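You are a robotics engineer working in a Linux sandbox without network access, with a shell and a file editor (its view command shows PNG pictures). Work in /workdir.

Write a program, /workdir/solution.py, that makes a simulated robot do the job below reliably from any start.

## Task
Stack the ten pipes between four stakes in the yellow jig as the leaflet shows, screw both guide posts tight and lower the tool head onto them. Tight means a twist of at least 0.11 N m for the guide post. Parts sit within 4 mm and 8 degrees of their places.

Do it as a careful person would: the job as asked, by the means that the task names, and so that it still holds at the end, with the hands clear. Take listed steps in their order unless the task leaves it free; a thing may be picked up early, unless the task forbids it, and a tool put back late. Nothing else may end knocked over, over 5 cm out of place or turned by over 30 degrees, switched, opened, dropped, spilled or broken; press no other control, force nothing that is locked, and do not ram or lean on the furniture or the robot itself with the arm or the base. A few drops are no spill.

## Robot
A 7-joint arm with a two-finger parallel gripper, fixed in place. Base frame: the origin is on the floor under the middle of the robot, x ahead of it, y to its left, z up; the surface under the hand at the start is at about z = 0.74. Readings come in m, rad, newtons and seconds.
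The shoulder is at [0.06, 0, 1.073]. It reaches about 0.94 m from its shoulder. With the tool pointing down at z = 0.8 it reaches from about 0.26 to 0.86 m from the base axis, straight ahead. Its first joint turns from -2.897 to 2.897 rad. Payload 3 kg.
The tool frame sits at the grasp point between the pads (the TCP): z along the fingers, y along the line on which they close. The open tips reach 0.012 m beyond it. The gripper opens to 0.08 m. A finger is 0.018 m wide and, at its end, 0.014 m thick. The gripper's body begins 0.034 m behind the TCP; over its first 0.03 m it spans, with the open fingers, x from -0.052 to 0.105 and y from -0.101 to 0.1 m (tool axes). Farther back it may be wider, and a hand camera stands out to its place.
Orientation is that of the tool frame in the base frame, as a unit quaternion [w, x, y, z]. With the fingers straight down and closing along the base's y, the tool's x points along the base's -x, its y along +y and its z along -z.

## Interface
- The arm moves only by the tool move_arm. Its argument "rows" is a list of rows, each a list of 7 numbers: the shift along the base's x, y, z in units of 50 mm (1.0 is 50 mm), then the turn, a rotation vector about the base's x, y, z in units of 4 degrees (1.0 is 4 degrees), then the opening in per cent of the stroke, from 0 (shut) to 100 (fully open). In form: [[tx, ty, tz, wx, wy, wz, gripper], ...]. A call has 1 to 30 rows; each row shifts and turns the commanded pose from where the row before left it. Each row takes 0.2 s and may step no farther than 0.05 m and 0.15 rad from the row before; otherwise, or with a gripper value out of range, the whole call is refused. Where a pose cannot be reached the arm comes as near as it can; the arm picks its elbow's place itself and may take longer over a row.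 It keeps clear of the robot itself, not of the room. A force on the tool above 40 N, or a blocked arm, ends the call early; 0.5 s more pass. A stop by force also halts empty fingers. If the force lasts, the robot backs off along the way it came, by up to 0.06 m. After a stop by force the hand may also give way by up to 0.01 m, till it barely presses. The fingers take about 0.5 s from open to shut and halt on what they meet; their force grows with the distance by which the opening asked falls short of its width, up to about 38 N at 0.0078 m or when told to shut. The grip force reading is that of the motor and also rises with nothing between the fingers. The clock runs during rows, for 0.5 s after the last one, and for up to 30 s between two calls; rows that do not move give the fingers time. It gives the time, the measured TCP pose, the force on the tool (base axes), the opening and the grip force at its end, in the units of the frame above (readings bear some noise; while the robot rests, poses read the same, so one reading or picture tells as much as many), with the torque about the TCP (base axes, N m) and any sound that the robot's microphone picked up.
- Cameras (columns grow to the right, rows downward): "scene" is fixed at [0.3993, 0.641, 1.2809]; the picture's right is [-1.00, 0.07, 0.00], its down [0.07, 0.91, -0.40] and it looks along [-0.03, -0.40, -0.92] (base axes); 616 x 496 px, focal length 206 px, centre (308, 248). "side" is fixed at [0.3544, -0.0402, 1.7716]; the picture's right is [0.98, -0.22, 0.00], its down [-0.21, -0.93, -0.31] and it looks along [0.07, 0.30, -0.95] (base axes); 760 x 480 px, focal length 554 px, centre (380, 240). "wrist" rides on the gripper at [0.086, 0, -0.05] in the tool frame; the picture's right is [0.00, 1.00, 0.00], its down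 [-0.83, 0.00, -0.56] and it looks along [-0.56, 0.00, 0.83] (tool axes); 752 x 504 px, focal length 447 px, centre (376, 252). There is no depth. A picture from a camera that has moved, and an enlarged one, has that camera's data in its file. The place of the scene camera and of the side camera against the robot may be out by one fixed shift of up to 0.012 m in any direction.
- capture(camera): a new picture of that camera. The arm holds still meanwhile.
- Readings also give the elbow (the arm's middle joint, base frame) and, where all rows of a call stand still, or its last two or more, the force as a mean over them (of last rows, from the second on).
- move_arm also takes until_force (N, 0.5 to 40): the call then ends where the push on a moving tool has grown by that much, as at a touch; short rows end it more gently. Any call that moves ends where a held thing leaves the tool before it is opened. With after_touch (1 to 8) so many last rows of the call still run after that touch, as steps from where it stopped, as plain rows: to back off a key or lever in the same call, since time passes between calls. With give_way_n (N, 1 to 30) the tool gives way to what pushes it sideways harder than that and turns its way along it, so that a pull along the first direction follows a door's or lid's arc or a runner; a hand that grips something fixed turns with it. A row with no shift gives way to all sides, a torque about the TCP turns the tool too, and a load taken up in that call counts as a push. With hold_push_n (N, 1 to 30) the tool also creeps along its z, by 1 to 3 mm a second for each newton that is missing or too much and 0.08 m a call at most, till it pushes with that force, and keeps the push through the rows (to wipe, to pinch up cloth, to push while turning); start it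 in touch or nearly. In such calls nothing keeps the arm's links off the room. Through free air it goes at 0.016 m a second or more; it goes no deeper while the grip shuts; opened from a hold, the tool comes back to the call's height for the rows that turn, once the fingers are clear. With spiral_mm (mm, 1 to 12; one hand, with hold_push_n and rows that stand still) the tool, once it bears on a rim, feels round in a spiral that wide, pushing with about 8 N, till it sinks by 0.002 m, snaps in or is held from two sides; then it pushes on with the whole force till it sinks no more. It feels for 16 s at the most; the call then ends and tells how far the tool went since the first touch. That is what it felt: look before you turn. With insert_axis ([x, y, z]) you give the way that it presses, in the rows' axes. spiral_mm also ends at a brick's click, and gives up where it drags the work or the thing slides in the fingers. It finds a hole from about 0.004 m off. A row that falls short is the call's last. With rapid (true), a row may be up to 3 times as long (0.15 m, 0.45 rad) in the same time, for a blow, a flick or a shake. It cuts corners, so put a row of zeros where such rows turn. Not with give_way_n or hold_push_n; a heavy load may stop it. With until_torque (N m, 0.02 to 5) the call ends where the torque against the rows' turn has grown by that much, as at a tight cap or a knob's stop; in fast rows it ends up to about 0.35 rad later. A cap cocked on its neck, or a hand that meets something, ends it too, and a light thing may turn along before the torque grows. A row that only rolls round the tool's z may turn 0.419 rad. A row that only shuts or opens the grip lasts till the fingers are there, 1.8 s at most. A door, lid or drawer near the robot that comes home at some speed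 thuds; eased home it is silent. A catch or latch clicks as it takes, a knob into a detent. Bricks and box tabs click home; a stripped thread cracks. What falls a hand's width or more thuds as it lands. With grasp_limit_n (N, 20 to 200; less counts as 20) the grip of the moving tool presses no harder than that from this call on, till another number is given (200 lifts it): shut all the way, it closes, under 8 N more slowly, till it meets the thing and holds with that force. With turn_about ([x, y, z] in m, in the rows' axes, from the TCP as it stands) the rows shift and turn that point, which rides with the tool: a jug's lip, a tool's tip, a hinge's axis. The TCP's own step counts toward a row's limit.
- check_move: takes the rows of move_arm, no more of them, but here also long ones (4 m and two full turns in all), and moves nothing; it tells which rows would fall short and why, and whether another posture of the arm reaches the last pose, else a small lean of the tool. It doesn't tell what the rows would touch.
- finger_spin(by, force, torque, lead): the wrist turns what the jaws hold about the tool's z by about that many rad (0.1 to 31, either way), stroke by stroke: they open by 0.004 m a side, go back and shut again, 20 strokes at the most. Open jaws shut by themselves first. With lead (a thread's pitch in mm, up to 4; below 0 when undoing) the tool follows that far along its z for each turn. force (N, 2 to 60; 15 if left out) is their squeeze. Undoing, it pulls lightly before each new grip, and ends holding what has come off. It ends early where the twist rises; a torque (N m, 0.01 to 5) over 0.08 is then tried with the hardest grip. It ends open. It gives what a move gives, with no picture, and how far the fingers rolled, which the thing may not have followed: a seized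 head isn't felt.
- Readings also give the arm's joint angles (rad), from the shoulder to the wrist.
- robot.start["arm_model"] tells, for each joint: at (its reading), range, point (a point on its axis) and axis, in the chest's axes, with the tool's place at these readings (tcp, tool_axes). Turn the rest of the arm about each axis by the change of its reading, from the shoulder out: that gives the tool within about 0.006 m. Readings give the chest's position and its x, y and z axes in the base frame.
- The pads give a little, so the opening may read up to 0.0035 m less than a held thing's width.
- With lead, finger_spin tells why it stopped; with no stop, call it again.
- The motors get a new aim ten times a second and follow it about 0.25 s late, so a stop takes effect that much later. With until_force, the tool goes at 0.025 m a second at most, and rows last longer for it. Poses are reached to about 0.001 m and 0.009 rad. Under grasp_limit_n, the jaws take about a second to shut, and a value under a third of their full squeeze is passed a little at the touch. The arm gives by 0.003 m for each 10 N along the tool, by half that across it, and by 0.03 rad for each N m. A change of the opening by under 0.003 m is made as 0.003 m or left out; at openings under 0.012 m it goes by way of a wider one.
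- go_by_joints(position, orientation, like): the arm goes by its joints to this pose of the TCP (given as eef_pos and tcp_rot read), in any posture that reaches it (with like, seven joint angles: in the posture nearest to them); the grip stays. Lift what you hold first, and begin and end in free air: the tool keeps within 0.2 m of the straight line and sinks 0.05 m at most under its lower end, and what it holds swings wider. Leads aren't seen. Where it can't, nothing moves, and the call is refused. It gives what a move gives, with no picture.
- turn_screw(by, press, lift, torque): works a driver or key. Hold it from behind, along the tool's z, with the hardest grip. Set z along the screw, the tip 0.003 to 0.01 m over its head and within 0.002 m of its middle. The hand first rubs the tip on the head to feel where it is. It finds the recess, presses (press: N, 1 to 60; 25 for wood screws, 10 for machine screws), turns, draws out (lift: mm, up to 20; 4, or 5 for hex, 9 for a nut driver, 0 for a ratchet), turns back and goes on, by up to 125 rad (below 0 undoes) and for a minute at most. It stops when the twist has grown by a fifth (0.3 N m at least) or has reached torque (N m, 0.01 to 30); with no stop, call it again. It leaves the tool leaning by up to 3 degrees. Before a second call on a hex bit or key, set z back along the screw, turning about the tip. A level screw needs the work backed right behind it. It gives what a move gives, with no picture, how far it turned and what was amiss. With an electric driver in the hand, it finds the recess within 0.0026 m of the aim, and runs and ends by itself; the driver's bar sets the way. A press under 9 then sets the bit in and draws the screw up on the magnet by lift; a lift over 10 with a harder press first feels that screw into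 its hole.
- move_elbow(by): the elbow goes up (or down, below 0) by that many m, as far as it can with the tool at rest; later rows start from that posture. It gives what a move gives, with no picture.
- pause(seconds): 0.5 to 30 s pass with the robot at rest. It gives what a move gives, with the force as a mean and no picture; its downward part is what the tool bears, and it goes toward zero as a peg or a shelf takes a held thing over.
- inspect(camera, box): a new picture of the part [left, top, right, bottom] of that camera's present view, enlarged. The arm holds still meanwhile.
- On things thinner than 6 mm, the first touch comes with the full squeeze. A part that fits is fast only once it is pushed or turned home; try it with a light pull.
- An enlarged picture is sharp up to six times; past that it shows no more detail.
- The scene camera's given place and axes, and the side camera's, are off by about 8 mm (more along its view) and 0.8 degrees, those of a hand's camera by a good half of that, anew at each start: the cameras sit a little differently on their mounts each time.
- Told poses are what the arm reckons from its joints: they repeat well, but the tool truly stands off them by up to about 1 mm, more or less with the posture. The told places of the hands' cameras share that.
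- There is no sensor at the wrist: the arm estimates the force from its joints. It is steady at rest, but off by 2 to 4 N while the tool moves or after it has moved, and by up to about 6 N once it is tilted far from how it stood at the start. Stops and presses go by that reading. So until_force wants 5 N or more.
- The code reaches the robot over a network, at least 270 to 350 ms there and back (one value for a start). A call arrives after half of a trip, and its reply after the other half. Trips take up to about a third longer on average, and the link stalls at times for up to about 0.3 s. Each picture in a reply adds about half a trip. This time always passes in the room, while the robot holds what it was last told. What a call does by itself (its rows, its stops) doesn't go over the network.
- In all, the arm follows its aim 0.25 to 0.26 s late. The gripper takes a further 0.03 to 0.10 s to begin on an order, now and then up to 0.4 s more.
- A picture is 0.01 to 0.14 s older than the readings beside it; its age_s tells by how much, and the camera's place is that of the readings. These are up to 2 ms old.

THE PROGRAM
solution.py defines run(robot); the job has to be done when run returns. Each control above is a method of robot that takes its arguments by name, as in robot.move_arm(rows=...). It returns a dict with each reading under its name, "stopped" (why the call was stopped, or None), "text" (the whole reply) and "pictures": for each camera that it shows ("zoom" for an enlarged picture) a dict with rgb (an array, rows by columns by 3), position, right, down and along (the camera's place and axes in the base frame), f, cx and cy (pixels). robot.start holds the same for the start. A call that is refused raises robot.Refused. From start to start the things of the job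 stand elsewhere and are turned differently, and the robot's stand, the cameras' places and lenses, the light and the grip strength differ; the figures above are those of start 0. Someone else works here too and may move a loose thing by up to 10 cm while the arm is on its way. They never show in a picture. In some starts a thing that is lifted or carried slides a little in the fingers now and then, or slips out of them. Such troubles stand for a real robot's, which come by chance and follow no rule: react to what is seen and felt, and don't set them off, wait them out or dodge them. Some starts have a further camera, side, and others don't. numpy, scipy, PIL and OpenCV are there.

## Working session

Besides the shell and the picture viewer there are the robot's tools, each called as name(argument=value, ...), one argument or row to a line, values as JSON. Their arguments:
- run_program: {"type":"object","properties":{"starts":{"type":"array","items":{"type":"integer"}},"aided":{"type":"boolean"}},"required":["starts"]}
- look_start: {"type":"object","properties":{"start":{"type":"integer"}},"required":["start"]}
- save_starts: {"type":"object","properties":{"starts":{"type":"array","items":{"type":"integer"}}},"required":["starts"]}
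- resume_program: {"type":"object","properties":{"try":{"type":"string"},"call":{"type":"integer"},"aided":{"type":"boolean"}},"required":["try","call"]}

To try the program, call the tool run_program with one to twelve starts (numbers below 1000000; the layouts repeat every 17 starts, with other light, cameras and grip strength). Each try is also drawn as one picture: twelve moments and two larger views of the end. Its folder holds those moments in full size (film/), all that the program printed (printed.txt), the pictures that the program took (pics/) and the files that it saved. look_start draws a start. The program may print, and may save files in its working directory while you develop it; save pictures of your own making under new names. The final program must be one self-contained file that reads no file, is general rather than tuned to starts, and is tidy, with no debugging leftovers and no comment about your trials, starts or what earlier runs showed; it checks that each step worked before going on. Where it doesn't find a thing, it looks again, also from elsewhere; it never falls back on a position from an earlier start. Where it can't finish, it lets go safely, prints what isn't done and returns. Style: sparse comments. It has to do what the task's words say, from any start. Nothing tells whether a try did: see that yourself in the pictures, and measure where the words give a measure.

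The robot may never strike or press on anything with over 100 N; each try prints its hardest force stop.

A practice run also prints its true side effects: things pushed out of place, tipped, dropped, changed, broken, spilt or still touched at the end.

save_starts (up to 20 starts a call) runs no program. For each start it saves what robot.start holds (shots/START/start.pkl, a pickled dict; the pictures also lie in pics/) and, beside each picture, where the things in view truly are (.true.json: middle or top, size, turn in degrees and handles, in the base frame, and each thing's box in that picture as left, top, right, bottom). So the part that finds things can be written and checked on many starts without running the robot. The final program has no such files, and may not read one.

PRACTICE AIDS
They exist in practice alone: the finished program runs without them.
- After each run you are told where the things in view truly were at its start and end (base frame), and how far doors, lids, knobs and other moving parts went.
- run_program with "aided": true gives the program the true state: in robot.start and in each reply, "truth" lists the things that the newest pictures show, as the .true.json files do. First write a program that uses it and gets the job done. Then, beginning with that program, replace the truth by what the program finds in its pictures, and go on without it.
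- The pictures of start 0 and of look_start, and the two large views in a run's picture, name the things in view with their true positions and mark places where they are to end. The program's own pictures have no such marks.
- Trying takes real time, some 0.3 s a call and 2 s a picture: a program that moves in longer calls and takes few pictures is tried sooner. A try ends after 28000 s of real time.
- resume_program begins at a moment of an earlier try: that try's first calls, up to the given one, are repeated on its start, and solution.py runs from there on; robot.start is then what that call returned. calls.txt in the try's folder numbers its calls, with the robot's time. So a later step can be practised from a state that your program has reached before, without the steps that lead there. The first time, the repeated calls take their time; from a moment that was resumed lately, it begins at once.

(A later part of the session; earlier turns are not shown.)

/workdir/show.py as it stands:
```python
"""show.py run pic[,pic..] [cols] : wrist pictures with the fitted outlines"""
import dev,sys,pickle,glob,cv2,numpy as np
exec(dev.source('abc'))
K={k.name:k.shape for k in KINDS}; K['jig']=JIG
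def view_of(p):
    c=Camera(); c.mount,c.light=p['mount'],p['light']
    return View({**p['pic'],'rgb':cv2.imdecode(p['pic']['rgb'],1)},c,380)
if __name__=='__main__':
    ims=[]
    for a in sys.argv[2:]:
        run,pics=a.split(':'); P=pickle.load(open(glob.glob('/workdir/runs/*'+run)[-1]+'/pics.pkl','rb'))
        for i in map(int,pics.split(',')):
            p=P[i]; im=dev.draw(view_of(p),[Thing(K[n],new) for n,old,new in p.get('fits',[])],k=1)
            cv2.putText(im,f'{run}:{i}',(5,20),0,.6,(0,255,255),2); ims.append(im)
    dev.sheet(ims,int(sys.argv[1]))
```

run_program(
  starts=[20001,20005,20010,3011,3012,3013,3014,3015,3016,3017,3018,3019],
  aided=true,
)

```text
start 20001: the program ran to its end; ended at 1037 s after 426 calls; force stops 0; side effects: none; picture: runs/044_start20001/film.png
truly, at the start (base frame, m): short pipe middle [0.274, 0.485, 0.771], turned 45.0 degrees; short pipe middle [0.645, 0.114, 0.771], turned 45.0 degrees; short pipe middle [0.318, 0.532, 0.771], turned 45.0 degrees; short pipe middle [0.687, 0.163, 0.771], turned 45.0 degrees; short pipe middle [0.36, 0.581, 0.771], turned 45.0 degrees; short pipe middle [0.732, 0.208, 0.771], turned 45.0 degrees; short pipe middle [0.407, 0.624, 0.771], turned 45.0 degrees; short pipe middle [0.775, 0.255, 0.771], turned 45.0 degrees; short pipe middle [0.45, 0.671, 0.771], turned 45.0 degrees; short pipe middle [0.827, 0.294, 0.771], turned 45.0 degrees; blue stake middle [0.207, 0.617, 0.783], turned -45.0 degrees; blue stake middle [0.246, 0.656, 0.783], turned -45.0 degrees; blue stake middle [0.285, 0.695, 0.783], turned -45.0 degrees; blue stake middle [0.324, 0.734, 0.783], turned -45.0 degrees; red tool head middle [0.468, 0.297, 0.783], turned 148.0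 degrees; guide post middle [0.799, 0.078, 0.854], turned -45.0 degrees
truly, at the end (base frame, m): short pipe middle [0.563, 0.379, 0.79], turned -45.0 degrees; short pipe middle [0.59, 0.352, 0.791], turned -45.0 degrees; short pipe middle [0.507, 0.433, 0.791], turned -45.0 degrees; short pipe middle [0.534, 0.406, 0.79], turned -45.0 degrees; short pipe middle [0.549, 0.393, 0.818], turned -45.0 degrees; short pipe middle [0.575, 0.365, 0.818], turned -45.0 degrees; short pipe middle [0.562, 0.379, 0.845], turned -45.0 degrees; short pipe middle [0.521, 0.42, 0.818], turned -45.0 degrees; short pipe middle [0.548, 0.392, 0.873], turned -45.0 degrees; short pipe middle [0.535, 0.407, 0.845], turned -45.0 degrees; blue stake middle [0.639, 0.366, 0.789], turned -60.0 degrees; blue stake middle [0.521, 0.483, 0.789], turned -45.0 degrees; blue stake middle [0.575, 0.302, 0.789], turned -75.0 degrees; blue stake middle [0.458, 0.419, 0.789], turned -89.0 degrees; red tool head middle [0.549, 0.392, 0.94], turned 135.0 degrees; guide post middle [0.46, 0.48, 0.862], turned 6.0 degrees
['push True False 5.9', 'push True False 7.4', 'push True False 7.4', 'push True False 5.1', 'push True False 9.7', 'push True False 5.1', 'push True False 12.9', 'push True False 6.2', 'Done: the stack is built, the posts are tight, the', '10 pipe 1.4 4 stake 0.8 1 head 1.2 1 post 0.5'] [1.4 0.7 0.8]

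start 20005: the program ran to its end; ended at 959 s after 397 calls; force stops 0; side effects: none; picture: runs/044_start20005/film.png
truly, at the start (base frame, m): short pipe middle [0.204, 0.556, 0.771], turned 45.0 degrees; short pipe middle [0.574, 0.185, 0.771], turned 45.0 degrees; short pipe middle [0.247, 0.603, 0.771], turned 45.0 degrees; short pipe middle [0.616, 0.234, 0.771], turned 45.0 degrees; short pipe middle [0.289, 0.652, 0.771], turned 45.0 degrees; short pipe middle [0.662, 0.279, 0.771], turned 45.0 degrees; short pipe middle [0.337, 0.694, 0.771], turned 45.0 degrees; short pipe middle [0.705, 0.326, 0.771], turned 45.0 degrees; short pipe middle [0.38, 0.742, 0.771], turned 45.0 degrees; short pipe middle [0.757, 0.365, 0.771], turned 45.0 degrees; blue stake middle [0.136, 0.688, 0.783], turned -45.0 degrees; blue stake middle [0.175, 0.727, 0.783], turned -45.0 degrees; blue stake middle [0.214, 0.765, 0.783], turned -45.0 degrees; blue stake middle [0.253, 0.804, 0.783], turned -45.0 degrees; red tool head middle [0.384, 0.321, 0.783], turned -47.0 degrees; guide post middle [0.728, 0.148, 0.854], turned -45.0 degrees
truly, at the end (base frame, m): short pipe middle [0.518, 0.422, 0.79], turned -45.0 degrees; short pipe middle [0.491, 0.449, 0.79], turned -45.0 degrees; short pipe middle [0.464, 0.478, 0.79], turned -45.0 degrees; short pipe middle [0.436, 0.504, 0.79], turned -45.0 degrees; short pipe middle [0.504, 0.435, 0.818], turned -45.0 degrees; short pipe middle [0.478, 0.463, 0.818], turned -45.0 degrees; short pipe middle [0.451, 0.491, 0.818], turned -45.0 degrees; short pipe middle [0.491, 0.449, 0.845], turned -45.0 degrees; short pipe middle [0.464, 0.477, 0.845], turned -45.0 degrees; short pipe middle [0.477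, 0.463, 0.872], turned -45.0 degrees; blue stake middle [0.568, 0.436, 0.789], turned -45.0 degrees; blue stake middle [0.451, 0.554, 0.789], turned -30.0 degrees; blue stake middle [0.504, 0.373, 0.789], turned -58.0 degrees; blue stake middle [0.387, 0.49, 0.789], turned -30.0 degrees; red tool head middle [0.477, 0.463, 0.939], turned -45.0 degrees; guide post middle [0.39, 0.551, 0.862], turned 5.0 degrees
['push True False 6.0', 'push True False 6.4', 'push True False 5.1', 'push True False 10.0', 'push True False 3.7', 'push True False 11.6', 'push True False 6.1', 'Done: the stack is built, the posts are tight, the', '10 pipe 1.8 4 stake 1.2 1 head 1.1 1 post 1.0'] [1.3 0.5 0.6]

start 20010: the program ran to its end; ended at 997 s after 399 calls; force stops 0; side effects: none; picture: runs/044_start20010/film.png
truly, at the start (base frame, m): short pipe middle [0.274, 0.485, 0.771], turned 45.0 degrees; short pipe middle [0.645, 0.114, 0.771], turned 45.0 degrees; short pipe middle [0.318, 0.532, 0.771], turned 45.0 degrees; short pipe middle [0.687, 0.163, 0.771], turned 45.0 degrees; short pipe middle [0.36, 0.581, 0.771], turned 45.0 degrees; short pipe middle [0.732, 0.208, 0.771], turned 45.0 degrees; short pipe middle [0.407, 0.624, 0.771], turned 45.0 degrees; short pipe middle [0.775, 0.255, 0.771], turned 45.0 degrees; short pipe middle [0.45, 0.671, 0.771], turned 45.0 degrees; short pipe middle [0.827, 0.294, 0.771], turned 45.0 degrees; blue stake middle [0.207, 0.617, 0.783], turned -45.0 degrees; blue stake middle [0.246, 0.656, 0.783], turned -45.0 degrees; blue stake middle [0.285, 0.695, 0.783], turned -45.0 degrees; blue stake middle [0.324, 0.734, 0.783], turned -45.0 degrees; red tool head middle [0.455, 0.294, 0.783], turned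 -49.0 degrees; guide post middle [0.799, 0.078, 0.854], turned -45.0 degrees
truly, at the end (base frame, m): short pipe middle [0.588, 0.35, 0.79], turned -45.0 degrees; short pipe middle [0.561, 0.377, 0.79], turned -45.0 degrees; short pipe middle [0.534, 0.405, 0.791], turned -45.0 degrees; short pipe middle [0.506, 0.433, 0.79], turned -45.0 degrees; short pipe middle [0.575, 0.364, 0.818], turned -45.0 degrees; short pipe middle [0.548, 0.392, 0.818], turned -45.0 degrees; short pipe middle [0.521, 0.42, 0.818], turned -45.0 degrees; short pipe middle [0.561, 0.378, 0.845], turned -45.0 degrees; short pipe middle [0.534, 0.406, 0.845], turned -45.0 degrees; short pipe middle [0.548, 0.392, 0.872], turned -45.0 degrees; blue stake middle [0.639, 0.366, 0.789], turned -60.0 degrees; blue stake middle [0.521, 0.483, 0.789], turned -45.0 degrees; blue stake middle [0.575, 0.302, 0.789], turned -75.0 degrees; blue stake middle [0.458, 0.419, 0.789], turned -30.0 degrees; red tool head middle [0.549, 0.392, 0.94], turned -45.0 degrees; guide post middle [0.46, 0.48, 0.862], turned 0.0 degrees
['push True False 6.2', 'push True False 6.0', 'push True False 5.4', 'push True False 9.9', 'push True False 4.7', 'push True False 12.3', 'push True False 5.8', 'Done: the stack is built, the posts are tight, the', '10 pipe 2.1 4 stake 0.8 1 head 1.2 1 post 0.5'] [1.4 0.6 0.8]

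start 3011: the program ran to its end; ended at 1733 s after 694 calls; force stops 13, the hardest at 58 N; side effects: none; picture: runs/044_start3011/film.png
truly, at the start (base frame, m): short pipe middle [0.133, 0.485, 0.771], turned 45.0 degrees; short pipe middle [0.504, 0.114, 0.771], turned 45.0 degrees; short pipe middle [0.176, 0.532, 0.771], turned 45.0 degrees; short pipe middle [0.545, 0.163, 0.771], turned 45.0 degrees; short pipe middle [0.218, 0.581, 0.771], turned 45.0 degrees; short pipe middle [0.591, 0.208, 0.771], turned 45.0 degrees; short pipe middle [0.266, 0.624, 0.771], turned 45.0 degrees; short pipe middle [0.634, 0.256, 0.771], turned 45.0 degrees; short pipe middle [0.309, 0.671, 0.771], turned 45.0 degrees; short pipe middle [0.686, 0.294, 0.771], turned 45.0 degrees; blue stake middle [0.065, 0.617, 0.783], turned -45.0 degrees; blue stake middle [0.104, 0.656, 0.783], turned -45.0 degrees; blue stake middle [0.143, 0.695, 0.783], turned -45.0 degrees; blue stake middle [0.182, 0.734, 0.783], turned -45.0 degrees; red tool head middle [0.276, 0.296, 0.783], turned -50.0 degrees; guide post middle [0.658, 0.078, 0.854], turned -45.0 degrees
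truly, at the end (base frame, m): short pipe middle [0.448, 0.351, 0.79], turned -45.0 degrees; short pipe middle [0.421, 0.379, 0.79], turned -45.0 degrees; short pipe middle [0.393, 0.406, 0.79], turned -45.0 degrees; short pipe middle [0.366, 0.434, 0.791], turned -45.0 degrees; short pipe middle [0.435, 0.366, 0.818], turned -45.0 degrees; short pipe middle [0.408, 0.394, 0.818], turned 135.0 degrees; short pipe middle [0.38, 0.42, 0.818], turned -45.0 degrees; short pipe middle [0.426, 0.384, 0.845], turned -45.0 degrees; short pipe middle [0.318, 0.662, 0.772], turned 45.0 degrees; short pipe middle [0.686, 0.294, 0.771], turned 45.0 degrees; blue stake middle [0.497, 0.366, 0.789], turned -45.0 degrees; blue stake middle [0.38, 0.483, 0.789], turned -30.0 degrees; blue stake middle [0.434, 0.302, 0.789], turned -45.0 degrees; blue stake middle [0.316, 0.42, 0.789], turned -62.0 degrees; red tool head middle [0.276, 0.296, 0.783], turned -50.0 degrees; guide post middle [0.658, 0.078, 0.854], turned -45.0 degrees
['DROP pipe 0.07', 'NUDGE', 'DROP pipe 0.83', ': stopped in row 1: the force on the tool passed i', ': stopped in row 1: the force on the tool passed i', ': stopped in row 1: the force on the tool passed i', ': stopped in row 1: the force on the tool passed i', ': stopped in row 1: the force on the tool passed i', ': stopped in row 1: the force on the tool passed i', ': stopped in row 1: the force on the tool passed i', ': stopped in row 1: the force on the tool passed i', ': stopped in row 1: the force on the tool passed i', ': stopped in row 1: the force on the tool passed i', ': the arm fell short.', ': stopped in row 1: the force on the tool passed i', ': stopped in row 1: the force on the tool passed i', ': stopped in row 1: the force on the tool passed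 i', 'Stopping: too many steps went wrong.', 'Not done: place pipe (3), place tool head (1), pla', '10 pipe 245.6 4 stake 0.7 1 head 226.2 1 post 279.8'] [2.9 2.2 0.9]

start 3012: the program ran to its end; ended at 1830 s after 659 calls; force stops 0; side effects: cut pipe on the floor; picture: runs/044_start3012/film.png
truly, at the start (base frame, m): short pipe middle [0.274, 0.485, 0.771], turned 45.0 degrees; short pipe middle [0.645, 0.114, 0.771], turned 45.0 degrees; short pipe middle [0.318, 0.532, 0.771], turned 45.0 degrees; short pipe middle [0.687, 0.163, 0.771], turned 45.0 degrees; short pipe middle [0.36, 0.581, 0.771], turned 45.0 degrees; short pipe middle [0.732, 0.208, 0.771], turned 45.0 degrees; short pipe middle [0.407, 0.624, 0.771], turned 45.0 degrees; short pipe middle [0.775, 0.255, 0.771], turned 45.0 degrees; short pipe middle [0.45, 0.671, 0.771], turned 45.0 degrees; short pipe middle [0.827, 0.294, 0.771], turned 45.0 degrees; blue stake middle [0.207, 0.617, 0.783], turned -45.0 degrees; blue stake middle [0.246, 0.656, 0.783], turned -45.0 degrees; blue stake middle [0.285, 0.695, 0.783], turned -45.0 degrees; blue stake middle [0.324, 0.734, 0.783], turned -45.0 degrees; red tool head middle [0.447, 0.276, 0.783], turned -40.0 degrees; guide post middle [0.799, 0.078, 0.854], turned -45.0 degrees
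truly, at the end (base frame, m): short pipe middle [0.588, 0.35, 0.79], turned -45.0 degrees; short pipe middle [0.246, -0.048, 0.017], turned -12.0 degrees; short pipe middle [0.561, 0.378, 0.79], turned -45.0 degrees; short pipe middle [0.534, 0.406, 0.791], turned -45.0 degrees; short pipe middle [0.506, 0.433, 0.79], turned -45.0 degrees; short pipe middle [0.575, 0.365, 0.818], turned -45.0 degrees; short pipe middle [0.548, 0.392, 0.818], turned -45.0 degrees; short pipe middle [0.521, 0.421, 0.818], turned -45.0 degrees; short pipe middle [0.562, 0.379, 0.845], turned -45.0 degrees; short pipe middle [0.534, 0.406, 0.845], turned -45.0 degrees; blue stake middle [0.639, 0.366, 0.789], turned -60.0 degrees; blue stake middle [0.521, 0.483, 0.789], turned -45.0 degrees; blue stake middle [0.575, 0.302, 0.789], turned -60.0 degrees; blue stake middle [0.458, 0.419, 0.789], turned -44.0 degrees; red tool head middle [0.445, 0.277, 0.783], turned -43.0 degrees; guide post middle [0.799, 0.078, 0.854], turned -45.0 degrees
['DROP pipe 0.30', 'DROP pipe 0.28', 'Stopping: no pipe can be brought to its place.', 'Not done: place pipe (1), place tool head (1), pla', '10 pipe 935.4 4 stake 0.8 1 head 220.5 1 post 279.8'] [1.6 1.  0.8]

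start 3013: the program ran to its end; ended at 1011 s after 392 calls; force stops 0; side effects: none; picture: runs/044_start3013/film.png
truly, at the start (base frame, m): short pipe middle [0.239, 0.45, 0.771], turned 45.0 degrees; short pipe middle [0.61, 0.079, 0.771], turned 45.0 degrees; short pipe middle [0.282, 0.497, 0.771], turned 45.0 degrees; short pipe middle [0.651, 0.128, 0.771], turned 45.0 degrees; short pipe middle [0.324, 0.546, 0.771], turned 45.0 degrees; short pipe middle [0.697, 0.173, 0.771], turned 45.0 degrees; short pipe middle [0.372, 0.588, 0.771], turned 45.0 degrees; short pipe middle [0.74, 0.22, 0.771], turned 45.0 degrees; short pipe middle [0.415, 0.636, 0.771], turned 45.0 degrees; short pipe middle [0.792, 0.259, 0.771], turned 45.0 degrees; blue stake middle [0.171, 0.582, 0.783], turned -45.0 degrees; blue stake middle [0.21, 0.62, 0.783], turned -45.0 degrees; blue stake middle [0.249, 0.659, 0.783], turned -45.0 degrees; blue stake middle [0.288, 0.698, 0.783], turned -45.0 degrees; red tool head middle [0.386, 0.279, 0.783], turned -45.0 degrees; guide post middle [0.764, 0.042, 0.854], turned -45.0 degrees
truly, at the end (base frame, m): short pipe middle [0.554, 0.316, 0.791], turned -45.0 degrees; short pipe middle [0.526, 0.343, 0.791], turned -45.0 degrees; short pipe middle [0.499, 0.37, 0.791], turned -45.0 degrees; short pipe middle [0.472, 0.398, 0.79], turned 135.0 degrees; short pipe middle [0.54, 0.329, 0.818], turned -45.0 degrees; short pipe middle [0.513, 0.357, 0.818], turned -45.0 degrees; short pipe middle [0.485, 0.384, 0.818], turned -45.0 degrees; short pipe middle [0.527, 0.343, 0.845], turned -45.0 degrees; short pipe middle [0.499, 0.371, 0.845], turned -45.0 degrees; short pipe middle [0.513,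 0.357, 0.873], turned -45.0 degrees; blue stake middle [0.603, 0.33, 0.789], turned -60.0 degrees; blue stake middle [0.486, 0.447, 0.789], turned -45.0 degrees; blue stake middle [0.54, 0.267, 0.789], turned -60.0 degrees; blue stake middle [0.422, 0.384, 0.789], turned -75.0 degrees; red tool head middle [0.512, 0.357, 0.939], turned -45.0 degrees; guide post middle [0.425, 0.445, 0.862], turned 0.0 degrees
['DROP pipe 0.30', 'DROP pipe 0.20', 'Done: the stack is built, the posts are tight, the', '10 pipe 1.2 4 stake 0.9 1 head 1.4 1 post 0.7'] [1.8 1.1 0.9]

start 3014: the program ran to its end; ended at 740 s after 274 calls; force stops 0; side effects: none; picture: runs/044_start3014/film.png
truly, at the start (base frame, m): short pipe middle [0.239, 0.52, 0.771], turned 45.0 degrees; short pipe middle [0.61, 0.15, 0.771], turned 45.0 degrees; short pipe middle [0.282, 0.568, 0.771], turned 45.0 degrees; short pipe middle [0.651, 0.199, 0.771], turned 45.0 degrees; short pipe middle [0.324, 0.616, 0.771], turned 45.0 degrees; short pipe middle [0.697, 0.243, 0.771], turned 45.0 degrees; short pipe middle [0.372, 0.659, 0.771], turned 45.0 degrees; short pipe middle [0.74, 0.291, 0.771], turned 45.0 degrees; short pipe middle [0.415, 0.707, 0.771], turned 45.0 degrees; short pipe middle [0.792, 0.329, 0.771], turned 45.0 degrees; blue stake middle [0.172, 0.652, 0.783], turned -45.0 degrees; blue stake middle [0.211, 0.691, 0.783], turned -45.0 degrees; blue stake middle [0.249, 0.73, 0.783], turned -45.0 degrees; blue stake middle [0.288, 0.769, 0.783], turned -45.0 degrees; red tool head middle [0.412, 0.288, 0.783], turned -23.0 degrees; guide post middle [0.764, 0.113, 0.854], turned -45.0 degrees
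truly, at the end (base frame, m): short pipe middle [0.239, 0.52, 0.771], turned 45.0 degrees; short pipe middle [0.536, 0.369, 0.791], turned -45.0 degrees; short pipe middle [0.282, 0.568, 0.771], turned 45.0 degrees; short pipe middle [0.651, 0.199, 0.771], turned 45.0 degrees; short pipe middle [0.324, 0.616, 0.771], turned 45.0 degrees; short pipe middle [0.697, 0.243, 0.771], turned 45.0 degrees; short pipe middle [0.372, 0.659, 0.771], turned 45.0 degrees; short pipe middle [0.74, 0.291, 0.771], turned 45.0 degrees; short pipe middle [0.415, 0.707, 0.771], turned 45.0 degrees; short pipe middle [0.792, 0.329, 0.771], turned 45.0 degrees; blue stake middle [0.603, 0.401, 0.789], turned -70.0 degrees; blue stake middle [0.486, 0.518, 0.789], turned -45.0 degrees; blue stake middle [0.539, 0.337, 0.789], turned -61.0 degrees; blue stake middle [0.422, 0.455, 0.789], turned -45.0 degrees; red tool head middle [0.412, 0.288, 0.783], turned -23.0 degrees; guide post middle [0.764, 0.113, 0.854], turned -45.0 degrees
['DROP pipe 0.78', ": a pipe isn't in its seat.", ": a pipe isn't in its seat.", ": a pipe isn't in its seat.", ": a pipe isn't in its seat.", ": a pipe isn't in its seat.", ": a pipe isn't in its seat.", ": a pipe isn't in its seat.", ": a pipe isn't in its seat.", ": a pipe isn't in its seat.", ": a pipe isn't in its seat.", ": a pipe isn't in its seat.", ": a pipe isn't in its seat.", ": a pipe isn't in its seat.", ": a pipe isn't in its seat.", ": a pipe isn't in its seat.", 'Stopping: too many steps went wrong.', 'Not done: place pipe (9), place tool head (1), pla', '10 pipe 245.7 4 stake 0.9 1 head 233.1 1 post 279.8'] [1.3 0.8 0.3]

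start 3015: the program ran to its end; ended at 1659 s after 554 calls; force stops 0; side effects: none; picture: runs/044_start3015/film.png
truly, at the start (base frame, m): short pipe middle [0.204, 0.485, 0.771], turned 45.0 degrees; short pipe middle [0.574, 0.114, 0.771], turned 45.0 degrees; short pipe middle [0.247, 0.532, 0.771], turned 45.0 degrees; short pipe middle [0.616, 0.163, 0.771], turned 45.0 degrees; short pipe middle [0.289, 0.581, 0.771], turned 45.0 degrees; short pipe middle [0.662, 0.208, 0.771], turned 45.0 degrees; short pipe middle [0.337, 0.624, 0.771], turned 45.0 degrees; short pipe middle [0.705, 0.256, 0.771], turned 45.0 degrees; short pipe middle [0.379, 0.671, 0.771], turned 45.0 degrees; short pipe middle [0.757, 0.294, 0.771], turned 45.0 degrees; blue stake middle [0.136, 0.617, 0.783], turned -45.0 degrees; blue stake middle [0.175, 0.656, 0.783], turned -45.0 degrees; blue stake middle [0.214, 0.695, 0.783], turned -45.0 degrees; blue stake middle [0.253, 0.734, 0.783], turned -45.0 degrees; red tool head middle [0.395, 0.301, 0.783], turned -48.0 degrees; guide post middle [0.728, 0.078, 0.854], turned -45.0 degrees
truly, at the end (base frame, m): short pipe middle [0.518, 0.351, 0.79], turned -45.0 degrees; short pipe middle [0.45, 0.42, 0.818], turned 135.0 degrees; short pipe middle [0.491, 0.379, 0.79], turned -45.0 degrees; short pipe middle [0.491, 0.379, 0.845], turned -45.0 degrees; short pipe middle [0.464, 0.406, 0.79], turned 135.0 degrees; short pipe middle [0.436, 0.433, 0.791], turned -45.0 degrees; short pipe middle [0.505, 0.365, 0.818], turned -45.0 degrees; short pipe middle [0.477, 0.393, 0.818], turned -45.0 degrees; short pipe middle [0.464, 0.406, 0.845], turned -45.0 degrees; short pipe middle [0.478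, 0.393, 0.872], turned -45.0 degrees; blue stake middle [0.568, 0.366, 0.789], turned -60.0 degrees; blue stake middle [0.45, 0.483, 0.789], turned -44.0 degrees; blue stake middle [0.504, 0.302, 0.789], turned -74.0 degrees; blue stake middle [0.387, 0.42, 0.789], turned -75.0 degrees; red tool head middle [0.477, 0.392, 0.94], turned -45.0 degrees; guide post middle [0.39, 0.48, 0.862], turned 15.0 degrees
['DROP pipe 0.06', 'NUDGE', 'NUDGE', 'NUDGE', 'NUDGE', 'NUDGE', 'NUDGE', 'DROP pipe 0.51', 'Done: the stack is built, the posts are tight, the', '10 pipe 1.3 4 stake 0.7 1 head 0.7 1 post 0.8'] [1.4 1.  1.6]

start 3016: the program ran to its end; ended at 1121 s after 434 calls; force stops 0; side effects: none; picture: runs/044_start3016/film.png
truly, at the start (base frame, m): short pipe middle [0.239, 0.52, 0.771], turned 45.0 degrees; short pipe middle [0.61, 0.15, 0.771], turned 45.0 degrees; short pipe middle [0.282, 0.568, 0.771], turned 45.0 degrees; short pipe middle [0.651, 0.199, 0.771], turned 45.0 degrees; short pipe middle [0.324, 0.616, 0.771], turned 45.0 degrees; short pipe middle [0.697, 0.243, 0.771], turned 45.0 degrees; short pipe middle [0.372, 0.659, 0.771], turned 45.0 degrees; short pipe middle [0.74, 0.291, 0.771], turned 45.0 degrees; short pipe middle [0.415, 0.707, 0.771], turned 45.0 degrees; short pipe middle [0.792, 0.33, 0.771], turned 45.0 degrees; blue stake middle [0.171, 0.652, 0.783], turned -45.0 degrees; blue stake middle [0.21, 0.691, 0.783], turned -45.0 degrees; blue stake middle [0.249, 0.73, 0.783], turned -45.0 degrees; blue stake middle [0.288, 0.769, 0.783], turned -45.0 degrees; red tool head middle [0.428, 0.324, 0.783], turned -41.0 degrees; guide post middle [0.764, 0.113, 0.854], turned -45.0 degrees
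truly, at the end (base frame, m): short pipe middle [0.554, 0.387, 0.79], turned -45.0 degrees; short pipe middle [0.526, 0.414, 0.79], turned -45.0 degrees; short pipe middle [0.5, 0.442, 0.791], turned -45.0 degrees; short pipe middle [0.471, 0.469, 0.79], turned -45.0 degrees; short pipe middle [0.54, 0.4, 0.818], turned -45.0 degrees; short pipe middle [0.513, 0.428, 0.818], turned -45.0 degrees; short pipe middle [0.485, 0.456, 0.818], turned -45.0 degrees; short pipe middle [0.526, 0.414, 0.845], turned -45.0 degrees; short pipe middle [0.499, 0.441, 0.845], turned -45.0 degrees; short pipe middle [0.513, 0.428, 0.872], turned -45.0 degrees; blue stake middle [0.603, 0.401, 0.789], turned -75.0 degrees; blue stake middle [0.486, 0.518, 0.789], turned -44.0 degrees; blue stake middle [0.54, 0.337, 0.789], turned -74.0 degrees; blue stake middle [0.422, 0.455, 0.789], turned -15.0 degrees; red tool head middle [0.513, 0.428, 0.94], turned -45.0 degrees; guide post middle [0.425, 0.515, 0.862], turned 1.0 degrees
['DROP pipe 0.05', 'push True False 2.5', 'NUDGE', 'DROP pipe 0.45', 'Done: the stack is built, the posts are tight, the', '10 pipe 1.4 4 stake 0.7 1 head 0.3 1 post 0.5'] [1.7 0.8 1. ]

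start 3017: the program ran to its end; ended at 1010 s after 389 calls; force stops 0; side effects: none; picture: runs/044_start3017/film.png
truly, at the start (base frame, m): short pipe middle [0.168, 0.52, 0.771], turned 45.0 degrees; short pipe middle [0.539, 0.15, 0.771], turned 45.0 degrees; short pipe middle [0.212, 0.568, 0.771], turned 45.0 degrees; short pipe middle [0.58, 0.199, 0.771], turned 45.0 degrees; short pipe middle [0.254, 0.616, 0.771], turned 45.0 degrees; short pipe middle [0.626, 0.243, 0.771], turned 45.0 degrees; short pipe middle [0.301, 0.659, 0.771], turned 45.0 degrees; short pipe middle [0.669, 0.291, 0.771], turned 45.0 degrees; short pipe middle [0.344, 0.707, 0.771], turned 45.0 degrees; short pipe middle [0.721, 0.329, 0.771], turned 45.0 degrees; blue stake middle [0.101, 0.652, 0.783], turned -45.0 degrees; blue stake middle [0.14, 0.691, 0.783], turned -45.0 degrees; blue stake middle [0.179, 0.73, 0.783], turned -45.0 degrees; blue stake middle [0.218, 0.769, 0.783], turned -45.0 degrees; red tool head middle [0.326, 0.331, 0.783], turned -50.0 degrees; guide post middle [0.693, 0.113, 0.854], turned -45.0 degrees
truly, at the end (base frame, m): short pipe middle [0.482, 0.386, 0.79], turned 135.0 degrees; short pipe middle [0.456, 0.414, 0.791], turned -45.0 degrees; short pipe middle [0.429, 0.442, 0.79], turned -45.0 degrees; short pipe middle [0.401, 0.468, 0.79], turned -45.0 degrees; short pipe middle [0.469, 0.4, 0.818], turned -45.0 degrees; short pipe middle [0.442, 0.428, 0.818], turned -45.0 degrees; short pipe middle [0.415, 0.456, 0.818], turned -45.0 degrees; short pipe middle [0.456, 0.414, 0.845], turned -45.0 degrees; short pipe middle [0.428, 0.442, 0.845], turned -45.0 degrees; short pipe middle [0.442, 0.428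, 0.872], turned -45.0 degrees; blue stake middle [0.532, 0.401, 0.789], turned -45.0 degrees; blue stake middle [0.415, 0.518, 0.789], turned -30.0 degrees; blue stake middle [0.469, 0.337, 0.789], turned -45.0 degrees; blue stake middle [0.352, 0.455, 0.789], turned -30.0 degrees; red tool head middle [0.442, 0.427, 0.94], turned -45.0 degrees; guide post middle [0.354, 0.515, 0.862], turned 1.0 degrees
['DROP pipe 0.31', 'DROP pipe 0.83', 'Done: the stack is built, the posts are tight, the', '10 pipe 1.2 4 stake 0.7 1 head 0.7 1 post 0.5'] [1.5 0.8 0.7]

start 3018: the program ran to its end; ended at 1023 s after 399 calls; force stops 0; side effects: none; picture: runs/044_start3018/film.png
truly, at the start (base frame, m): short pipe middle [0.274, 0.485, 0.771], turned 45.0 degrees; short pipe middle [0.645, 0.114, 0.771], turned 45.0 degrees; short pipe middle [0.318, 0.532, 0.771], turned 45.0 degrees; short pipe middle [0.686, 0.163, 0.771], turned 45.0 degrees; short pipe middle [0.36, 0.581, 0.771], turned 45.0 degrees; short pipe middle [0.732, 0.208, 0.771], turned 45.0 degrees; short pipe middle [0.407, 0.624, 0.771], turned 45.0 degrees; short pipe middle [0.775, 0.256, 0.771], turned 45.0 degrees; short pipe middle [0.45, 0.671, 0.771], turned 45.0 degrees; short pipe middle [0.827, 0.294, 0.771], turned 45.0 degrees; blue stake middle [0.207, 0.617, 0.783], turned -45.0 degrees; blue stake middle [0.246, 0.656, 0.783], turned -45.0 degrees; blue stake middle [0.285, 0.695, 0.783], turned -45.0 degrees; blue stake middle [0.324, 0.734, 0.783], turned -45.0 degrees; red tool head middle [0.468, 0.297, 0.783], turned 148.0 degrees; guide post middle [0.799, 0.078, 0.854], turned -45.0 degrees
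truly, at the end (base frame, m): short pipe middle [0.561, 0.378, 0.79], turned -45.0 degrees; short pipe middle [0.59, 0.352, 0.79], turned -45.0 degrees; short pipe middle [0.507, 0.433, 0.791], turned -45.0 degrees; short pipe middle [0.535, 0.407, 0.79], turned -45.0 degrees; short pipe middle [0.548, 0.393, 0.818], turned 135.0 degrees; short pipe middle [0.576, 0.366, 0.818], turned -45.0 degrees; short pipe middle [0.562, 0.379, 0.845], turned -45.0 degrees; short pipe middle [0.521, 0.42, 0.818], turned -45.0 degrees; short pipe middle [0.549, 0.393, 0.873], turned -45.0 degrees; short pipe middle [0.535, 0.407, 0.845], turned -45.0 degrees; blue stake middle [0.638, 0.366, 0.789], turned -60.0 degrees; blue stake middle [0.521, 0.483, 0.789], turned -45.0 degrees; blue stake middle [0.575, 0.302, 0.789], turned -74.0 degrees; blue stake middle [0.458, 0.419, 0.789], turned -90.0 degrees; red tool head middle [0.548, 0.392, 0.939], turned 135.0 degrees; guide post middle [0.46, 0.48, 0.862], turned 0.0 degrees
['DROP pipe 0.11', 'DROP pipe 0.61', 'Done: the stack is built, the posts are tight, the', '10 pipe 1.2 4 stake 0.8 1 head 1.2 1 post 0.5'] [1.7 1.2 0.7]

start 3019: the program ran to its end; ended at 1085 s after 415 calls; force stops 0; side effects: none; picture: runs/044_start3019/film.png
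truly, at the start (base frame, m): short pipe middle [0.133, 0.556, 0.771], turned 45.0 degrees; short pipe middle [0.504, 0.185, 0.771], turned 45.0 degrees; short pipe middle [0.176, 0.603, 0.771], turned 45.0 degrees; short pipe middle [0.545, 0.234, 0.771], turned 45.0 degrees; short pipe middle [0.218, 0.652, 0.771], turned 45.0 degrees; short pipe middle [0.591, 0.279, 0.771], turned 45.0 degrees; short pipe middle [0.266, 0.694, 0.771], turned 45.0 degrees; short pipe middle [0.634, 0.326, 0.771], turned 45.0 degrees; short pipe middle [0.309, 0.742, 0.771], turned 45.0 degrees; short pipe middle [0.686, 0.365, 0.771], turned 45.0 degrees; blue stake middle [0.066, 0.688, 0.783], turned -45.0 degrees; blue stake middle [0.104, 0.727, 0.783], turned -45.0 degrees; blue stake middle [0.143, 0.765, 0.783], turned -45.0 degrees; blue stake middle [0.182, 0.804, 0.783], turned -45.0 degrees; red tool head middle [0.31, 0.332, 0.783], turned -43.0 degrees; guide post middle [0.658, 0.148, 0.854], turned -45.0 degrees
truly, at the end (base frame, m): short pipe middle [0.42, 0.449, 0.79], turned -45.0 degrees; short pipe middle [0.448, 0.423, 0.79], turned -45.0 degrees; short pipe middle [0.365, 0.503, 0.791], turned -45.0 degrees; short pipe middle [0.393, 0.477, 0.79], turned -45.0 degrees; short pipe middle [0.407, 0.463, 0.818], turned -45.0 degrees; short pipe middle [0.435, 0.436, 0.818], turned -45.0 degrees; short pipe middle [0.421, 0.45, 0.845], turned -45.0 degrees; short pipe middle [0.379, 0.491, 0.818], turned -45.0 degrees; short pipe middle [0.407, 0.463, 0.873], turned 135.0 degrees; short pipe middle [0.394, 0.477, 0.845], turned -45.0 degrees; blue stake middle [0.497, 0.436, 0.789], turned -59.0 degrees; blue stake middle [0.38, 0.554, 0.789], turned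 -29.0 degrees; blue stake middle [0.434, 0.372, 0.789], turned -74.0 degrees; blue stake middle [0.316, 0.49, 0.789], turned -30.0 degrees; red tool head middle [0.406, 0.463, 0.94], turned -45.0 degrees; guide post middle [0.319, 0.551, 0.862], turned 0.0 degrees
['DROP pipe 0.42', 'DROP pipe 0.58', 'Done: the stack is built, the posts are tight, the', '10 pipe 1.5 4 stake 0.8 1 head 1.0 1 post 0.7'] [2.1 1.1 0.8]
```

```bash
cd /workdir && n=$(grep -n "DROP pipe 0.83" runs/044_start3011/log.txt | cut -d: -f1); tail -n +$n runs/044_start3011/log.txt | grep -v "align pipe 3\|align pipe 2\|align stake" | sed 's/the force on the tool passed its limit//; s/(the readings are from after the stop)//' | cut -c1-210 | head -32; echo; n=$(grep -n "DROP pipe" runs/044_start3014/log.txt | cut -d: -f1); tail -n +$n runs/044_start3014/log.txt | grep -v "align pipe 3\|align pipe 2\|align stake" | cut -c1-200 | head -16
```

```text
 665.6 DROP pipe 0.83 [ 20.  -3. 143.] tilt 0 yaw -1 span 0.430
 668.8    grip 0.0 18.3 [0.67, 0.22, 0.14, 2.34, -0.05, 0.59, 0.06]
 668.8 PRINT Looking again: forced.
 673.1    move_arm {'until_force': 15} z 0.9333 F [1.0, -1.6, -0.3] Tz 0.01 w 0.008  
 690.4    align tool head 2 pic 60 0.50 moved [ 0.1  0.5 -0.1] turn 0.5 err [-1.1 -0.5 -0.8]
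 690.4 search pipe 0 of 1 views 3 pic 60 t 3.7 [0.0, 0.24, 0.0, 0.13, 0.12, 0.16, 0.0, 0.0, 0.0, 0.13]
 707.6    align pipe 6 pic 63 0.55 moved [ 0.3 -0.  -0.4] turn 0.4 err [ 0.4 -0.3 -0.8]
 707.6    align pipe 6 pic 63 0.43 moved [ 0.   0.5 -0.5] turn 0.4 err [ 0.6  0.2 -0.8]
 707.6    align tool head 5 pic 63 0.56 moved [ 0.1 -0.   0.1] turn 0.3 err [-1.  -0.4 -0.7]
 707.6    align pipe 6 pic 63 0.49 moved [-0.4  1.  -2.7] turn 0.2 err [ 0.3  0.8 -3.2]
 707.6 search pipe 0 of 1 views 6 pic 63 t 6.6 [0.0, 0.11, 0.0, 0.0, 0.0, 0.14, 0.0, 0.1, 0.0, 0.22]
 730.2    align pipe 4 pic 66 0.57 moved [0.2 1.3 0.7] turn 0.1 err [ 1.5 -0.4 -0.1]
 730.2    align pipe 4 pic 66 0.45 moved [ 0.   0.7 -0.8] turn 0.1 err [ 0.6  0.4 -1.2]
 730.2    align tool head 4 pic 66 0.56 moved [0.  0.1 0.1] turn 0.2 err [-0.9 -0.3 -0.6]
 730.2    align guide post 2 pic 66 0.45 moved [ 0.1 -0.1  0. ] turn 0.2 err [ 0.9 88.3 -0.9]
 730.2    align guide post 3 pic 66 0.41 moved [-0.6 -0.9  0.1] turn 0.0 err [ 0.4 -1.7 -0.8]
 730.2 search pipe 1 of 1 views 6 pic 66 t 6.1 [0.0, 0.14, 0.0, 0.35, 0.0, 0.0, 0.06, 0.0, 0.0, 0.04] [20. 25. 17.] [0.04, 0.98, 0.17]
 743.0    mouth 1.00 moved [0.1 0.3 0. ]
 743.0    mouth 1.00 moved [0.1 0.9 0. ]
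 743.0    mouth 1.00 moved [-0.  -0.1  0. ]
 743.0    mouth 1.00 moved [-0.   0.8 -0. ]
 743.0    mouth 1.00 moved [ 0.1  0.6 -0. ]
 743.0    mouth 1.00 moved [0.1 1.3 0. ]
 743.0    mouth 1.00 moved [0.1 1.2 0. ]
 743.0 STACK [ 0.1  0.7 -0.3  0.6  0.5  1.2  1.1] err [['-0.8'], ['-0.6'], ['-0.6'], ['-0.1'], ['-0.3'], ['0.'], ['0.2']] [   7. -162.  326.] tilt 8 yaw 0 span 0.308
 743.0 PLAN pipe 1 0 t 0.2 none
 743.0 PLAN pipe 1 24 t 0.2 none
 743.0 PLAN pipe 1 5024 t 0.2 none
 743.0 PLAN pipe 1 0 t 0.0 [-262.  127.   37.] tilt 0 yaw 66 span 0.632 -> [ 19.  -4. 110.] tilt 0 yaw -2 span 0.430 g [-4.5  0.  -4. ]
 756.4    align pipe 1 pic 68 0.39 moved [-1.7 -0.9  0. ] turn 0.1 err [-0.  -0.6  1.5]
 762.0    move_arm {'until_force': 7.5} z 0.7772 F [1.3, -2.2, 0.0] Tz 0.35 w 0.0461  
 762.0    feel short 0.5

 246.3 DROP pipe 0.78 [ 60.  -5. 132.] tilt 0 yaw 8 span 0.535
 249.5    grip 0.0 12.8 [0.68, 0.48, -0.02, 1.94, 0.02, 0.72, -0.15]
 249.5 PRINT Looking again: forced.
 253.8    move_arm {'until_force': 15} z 0.9218 F [-1.6, 0.4, -1.8] Tz -0.07 w 0.0079  
 271.0    align tool head 2 pic 26 0.55 moved [ 0.2 -0.2 -0.4] turn 0.3 err [ 0.2 -1.3 -1.1]
 271.0 search pipe 1 of 1 views 3 pic 26 t 0.6 [0.39] [ 58. -25.  49.] [-0.0, -1.0, -0.0]
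 271.0 STACK [-25.3] err [['-0.9']] [-34. -18. 409.] tilt 2 yaw -84 span 0.589
 280.6    mouth 0.19 moved [-0.3 -1.  -0. ]
 280.6    align pipe 1 pic 27 0.22 moved [0.5 0.  0. ] turn 0.1 err [-0.3 23.3 -0.9]
 280.6 PRINT Looking again: a pipe isn't in its seat.
 285.6    move_arm {'until_force': 15} z 0.9404 F [0.4, 0.8, -2.6] Tz -0.12 w 0.0161  
 302.7    align tool head 2 pic 30 0.58 moved [ 0.1 -0.2 -0.6] turn 0.1 err [ 0.3 -1.5 -1.7]
 302.7 search pipe 1 of 1 views 3 pic 30 t 0.4 [0.42] [ 58. -25.  48.] [0.0, -1.0, -0.0]
 302.7 STACK [-25.1] err [['-0.7']] [-36. -43. 409.] tilt 2 yaw -84 span 0.568
 312.0    mouth 0.16 moved [-0.5  2.5 -0. ]
 312.0    align pipe 1 pic 31 0.24 moved [ 1.1 -0.  -0. ] turn 0.0 err [ 0.1 26.9 -1. ]
```

```bash
cd /workdir && sed -n 158,282p src/c_vision.py
```

```text
def spread(shift, turn):
    return np.r_[shift * np.ones(3), turn * np.ones(3) * DEG]


def grounded(part, others):
    """Puts a stake that has been fitted a little into the table, or the jig's plate, flat on it."""
    under = np.array([[*origin(part.pose)[:2], TABLE + 0.001]])
    floor = TABLE + BEVEL.high[2] * any(other.shape is BEVEL and other.distance(under) < 0 for other in others)
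    if part.kind is STAKE and part.pose[2, 3] < floor + 0.0068:
        level = turned(part.pose, swing(axis(part.pose), axis(part.pose) * (1, 1, 0)))
        part.pose = shifted(level, (floor + 0.006 - part.pose[2, 3]) * Z)
    return part


def socket_of(part):
    return Thing(SOCKET, pose((*placed(part.pose, part.shape.low * Z)[:2], TABLE)))


def askew(T):
    """Parts mostly stand or lie level: this much agreement is taken off for a slant."""
    return 0.2 * abs(T[..., 2, 2]) * np.hypot(T[..., 0, 2], T[..., 1, 2])


def fit_at(views, kind, seed, others):
    """The best fit of a part of this kind about the seed point, and its agreement."""
    headings = pose((*seed[:2], TABLE), np.outer(steps(5, 360, 5), DEG * Z))
    guesses = np.concatenate([shifted(kind.guesses, seed), *(headings @ lying for lying in kind.lying)])
    scores = agreement(views, kind.shape, guesses, kind.reach) - askew(guesses)
    scores[placed(guesses, kind.core)[..., 2].min(1) < TABLE - 0.03] = -1
    fits = []
    while len(fits) < 3 and all(score < kind.sure + 0.1 for score, _ in fits):
        guess = guesses[scores.argmax()]
        in_line = abs(axis(guesses, kind.long_axis) @ axis(guess, kind.long_axis)) > 0.95
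        scores[in_line & (axis(guesses) @ axis(guess) > 0.8)] = -1
        part, lean, hiding = Thing(kind.shape, guess, kind), 3, others
        settle(views, part, spread(np.array([kind.reach, kind.reach, kind.slide]), kind.wobble), guess, kind.reach)
        if kind is STAKE and abs(part.pose[2, 2]) > 0.94:
            # Its foot is hidden in a socket.
            part.pose = pose((*origin(part.pose)[:2], TABLE + 0.045))
            lean, hiding = 0.3, [*others, socket_of(part)]
        elif kind is POST and part.pose[2, 2] > 0.98:
            part.pose = pose(origin(part.pose))
        score = align(views, part, spread(0.004, lean), part.pose, hiding, (8, 5, 3, 2)) - askew(part.pose)
        core = placed(grounded(part, others).pose, kind.core)
        clash = any(np.mean(other.distance(core) < 0) >= (0.2 if other.kind else 0.5) for other in others)
        fits.append((0 if clash or core[:, 2].min() < TABLE else score, part))
    return max(fits, key=lambda fit: fit[0])


def clues(views, kind, points, known):
    """How much each point looks, in all pictures, like the middle of a part of this kind that isn't known yet."""
    total, count = np.zeros(len(points)), np.full(len(points), 0.5)
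    for view in views:
        mask = view.tints[..., kind.tint].astype(np.float32) / 255
        for thing in known:
            if thing.kind and thing.kind.round and view.shows(view.pixels(origin(thing.pose)), -150):
                covered = view.pixels(placed(thing.pose, thing.kind.skin))
                cv2.fillConvexPoly(mask, cv2.convexHull(covered.astype(int)), 0)
        size = int(0.6 * kind.girth * view.f * -view.pose[2, 2] / (view.pose[2, 3] - TABLE - 0.04)) | 1
        middles = cv2.blur(mask, (size, size))
        middles = cv2.blur(middles, (size, size)) - 0.6 * cv2.blur(middles, (5 * size, 5 * size))
        pixels = view.pixels(points)
        shown = view.shows(pixels)
        column, row = np.rint(pixels[shown]).astype(int).T
        total[shown] += np.sqrt(np.maximum(middles[row, column], 0))
        count += shown
    return total / count * (count > 2)


def search(views, kind, wanted, frame, others):
    """Finds up to so many parts of a kind on the bench."""
    cell = max(0.004, kind.girth / 6)
    points = placed(frame, grid(*(steps(*span, cell) for span in BENCH_TOP), steps(kind.girth / 2, 0.2, cell)))
    found, votes = [], None
    for _ in range(2 * wanted + 8):
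        known = [*others, *(part for _, part in found)]
        if votes is None:
            votes = clues(views, kind, points, known)
        points, votes = points[votes > 0.25], votes[votes > 0.25]
        if not len(points) or sum(score > kind.sure + 0.05 for score, _ in found) >= wanted:
            break
        near = np.linalg.norm(points - points[votes.argmax()], axis=1) < 0.7 * kind.girth
        seed = np.average(points[near], 0, votes[near] ** 4)
        score, part = fit_at(views, kind, seed, known)
        votes[near] = 0
        x, y, _ = placed(np.linalg.inv(frame), origin(part.pose))
        if score > kind.sure and all(low < at < high for at, (low, high) in zip((x, y), BENCH_TOP)):
            found.append((score, part))
            points, votes = points[votes > 0], None
    return [part for _, part in sorted(found, key=lambda fit: -fit[0])[:wanted]]


def find_mouth(view, pipe, aside, up):
    """Shifts a pipe to where its near end shows best as a bright ring round a dark bore; returns how well, up to 1."""
    along = axis(pipe.pose)
    offsets = grid(steps(-0.02, 0.02, 0.0004), steps(-aside, aside, 0.001), steps(-up, up, 0.001))
    shifts = offsets @ np.array([along, unit(np.cross(Z, along)), Z])
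    poses, around = shifted(pipe.pose, shifts), axis(SPINS[:24], 0)
    end = np.sign(along @ (origin(view.pose) - origin(pipe.pose))) * PIPE.shape.high[2] * Z
    pixels = [view.pixels(placed(poses, end + radius * around)) for radius in (0.0148, 0.0115, 0.007)]
    ring, lip, bore = (np.log(view.colours(p).sum(-1)) for p in pixels)
    scores = (np.tanh((ring - np.maximum(lip, bore)) / 0.2) * view.shows(pixels[0])).mean(1) - 15 * abs(offsets[:, 2])
    pipe.pose = shifted(pipe.pose, np.average(shifts, 0, np.exp((scores - scores.max()) / 0.03)))
    return scores.max()


def find_in_hand(view, part, tool, width):
    """Fits a held part, which may have slid along the pads, to the picture."""
    def pinched(poses):
        pads = placed(tool, grid((-0.008, 0, 0.008), (width / 2, -width / 2), steps(-0.008, 0.011, 0.004)))
        return abs(part.shape.distance(placed(np.linalg.inv(poses), pads)).min(-1) + 0.0004) < 0.002

    seen = Thing(part.shape, part.pose)
    if part.kind is PIPE and find_mouth(view, seen, 0.001, 0.005) > 0.6:
        part.pose = seen.pose
        return
    slide, fall = grid(steps(-0.01, 0.01, 0.0005), steps(0, 0.04, 0.001)).T
    poses = shifted(part.pose, np.outer(slide, axis(tool, 0)) - np.outer(fall, Z))
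    ends = abs(part.shape.outline(part.pose, origin(view.pose))[1] @ axis(tool, 1)) < 0.8
    scores = agreement([view], part.shape, poses, 0.001, [in_sight(view, part, ()) & ends])
    # One picture can hardly tell a fall from a slide away from the camera; the likelier of the two is taken.
    unlikely = np.where(fall > 0, 0.09 + fall + 30 * abs(slide), 12 * abs(slide))
    part.pose = poses[np.argmax(scores - unlikely + pinched(poses))]
    align([view], part, spread(np.array([0.0007, 0.0007, 0.001]), np.array([0.2, 1.5, 0.2])), tool)
```

```bash
cd /workdir && timeout 100 python show.py 2 044_start3011:58,59,60,67 && n=$(grep -n " 762.0    feel short" runs/044_start3011/log.txt | cut -d: -f1); tail -n +$n runs/044_start3011/log.txt | grep -v "align pipe [2-6]\|align stake\|mouth\|align tool\|align guide" | sed 's/the force on the tool passed its limit//; s/(the readings are from after the stop)//' | cut -c1-200 | head -16
```

```text
 762.0    feel short 0.5
 763.2    grip 0.0333 33.5 [0.91, 0.96, 0.38, 1.46, -0.43, 0.81, -0.91]
 772.0    move_arm {} z 0.8746 F [1.8, -1.7, -2.5] Tz 0.08 w 0.0333 stopped in row 1:  at 40 N  ['stops so far: 1, the hardest at 40 N']
 772.0 PRINT Looking again: stopped in row 1:  at 40 N ; the commanded pose is now the measured one.
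 779.5    inhand pipe pic 69 0.40 n 2 w 0.0333 moved [-2.4 -0.3  0.1] turn 0.0 err [-3.6 -0.6 -8.8]
 783.9    move_arm {'until_force': 7.5} z 0.7715 F [0.9, -1.6, -3.1] Tz 0.11 w 0.0333  ['stops so far: 1, the hardest at 40 N']
 783.9    feel short 1.3
 788.2    move_arm {'until_force': 15} z 0.8220 F [1.2, -1.1, -0.5] Tz -0.08 w 0.0413  ['stops so far: 1, the hardest at 40 N']
 803.8 search pipe 1 of 1 views 3 pic 72 t 0.3 [0.58] [-264.  126.   31.] [-1.0, 0.0, -0.01]
 810.4 STACK [ 0.   0.7 -0.3  0.6  0.5  1.2  1.1] err [['-0.8'], ['-0.6'], ['-0.6'], ['-0.1'], ['-0.3'], ['0.'], ['0.2']] [   7. -162.  326.] tilt 8 yaw -0 span 0.307
 810.4 PLAN pipe 1 0 t 0.2 none
 810.4 PLAN pipe 1 24 t 0.2 none
 810.4 PLAN pipe 1 5024 t 0.2 none
 810.4 PLAN pipe 1 0 t 0.0 [-260.  126.   35.] tilt 1 yaw 65 span 0.631 -> [ 19.  -4. 110.] tilt 0 yaw -2 span 0.430 g [-4.5  0.  -4. ]
 823.3    align pipe 1 pic 74 0.35 moved [ 0.3  0.3 -0. ] turn 0.2 err [ 1.2 -0.4 -0.1]
 828.8    move_arm {'until_force': 7.5} z 0.7751 F [0.9, -0.9, 0.4] Tz 0.1 w 0.0454  ['stops so far: 1, the hardest at 40 N']
```

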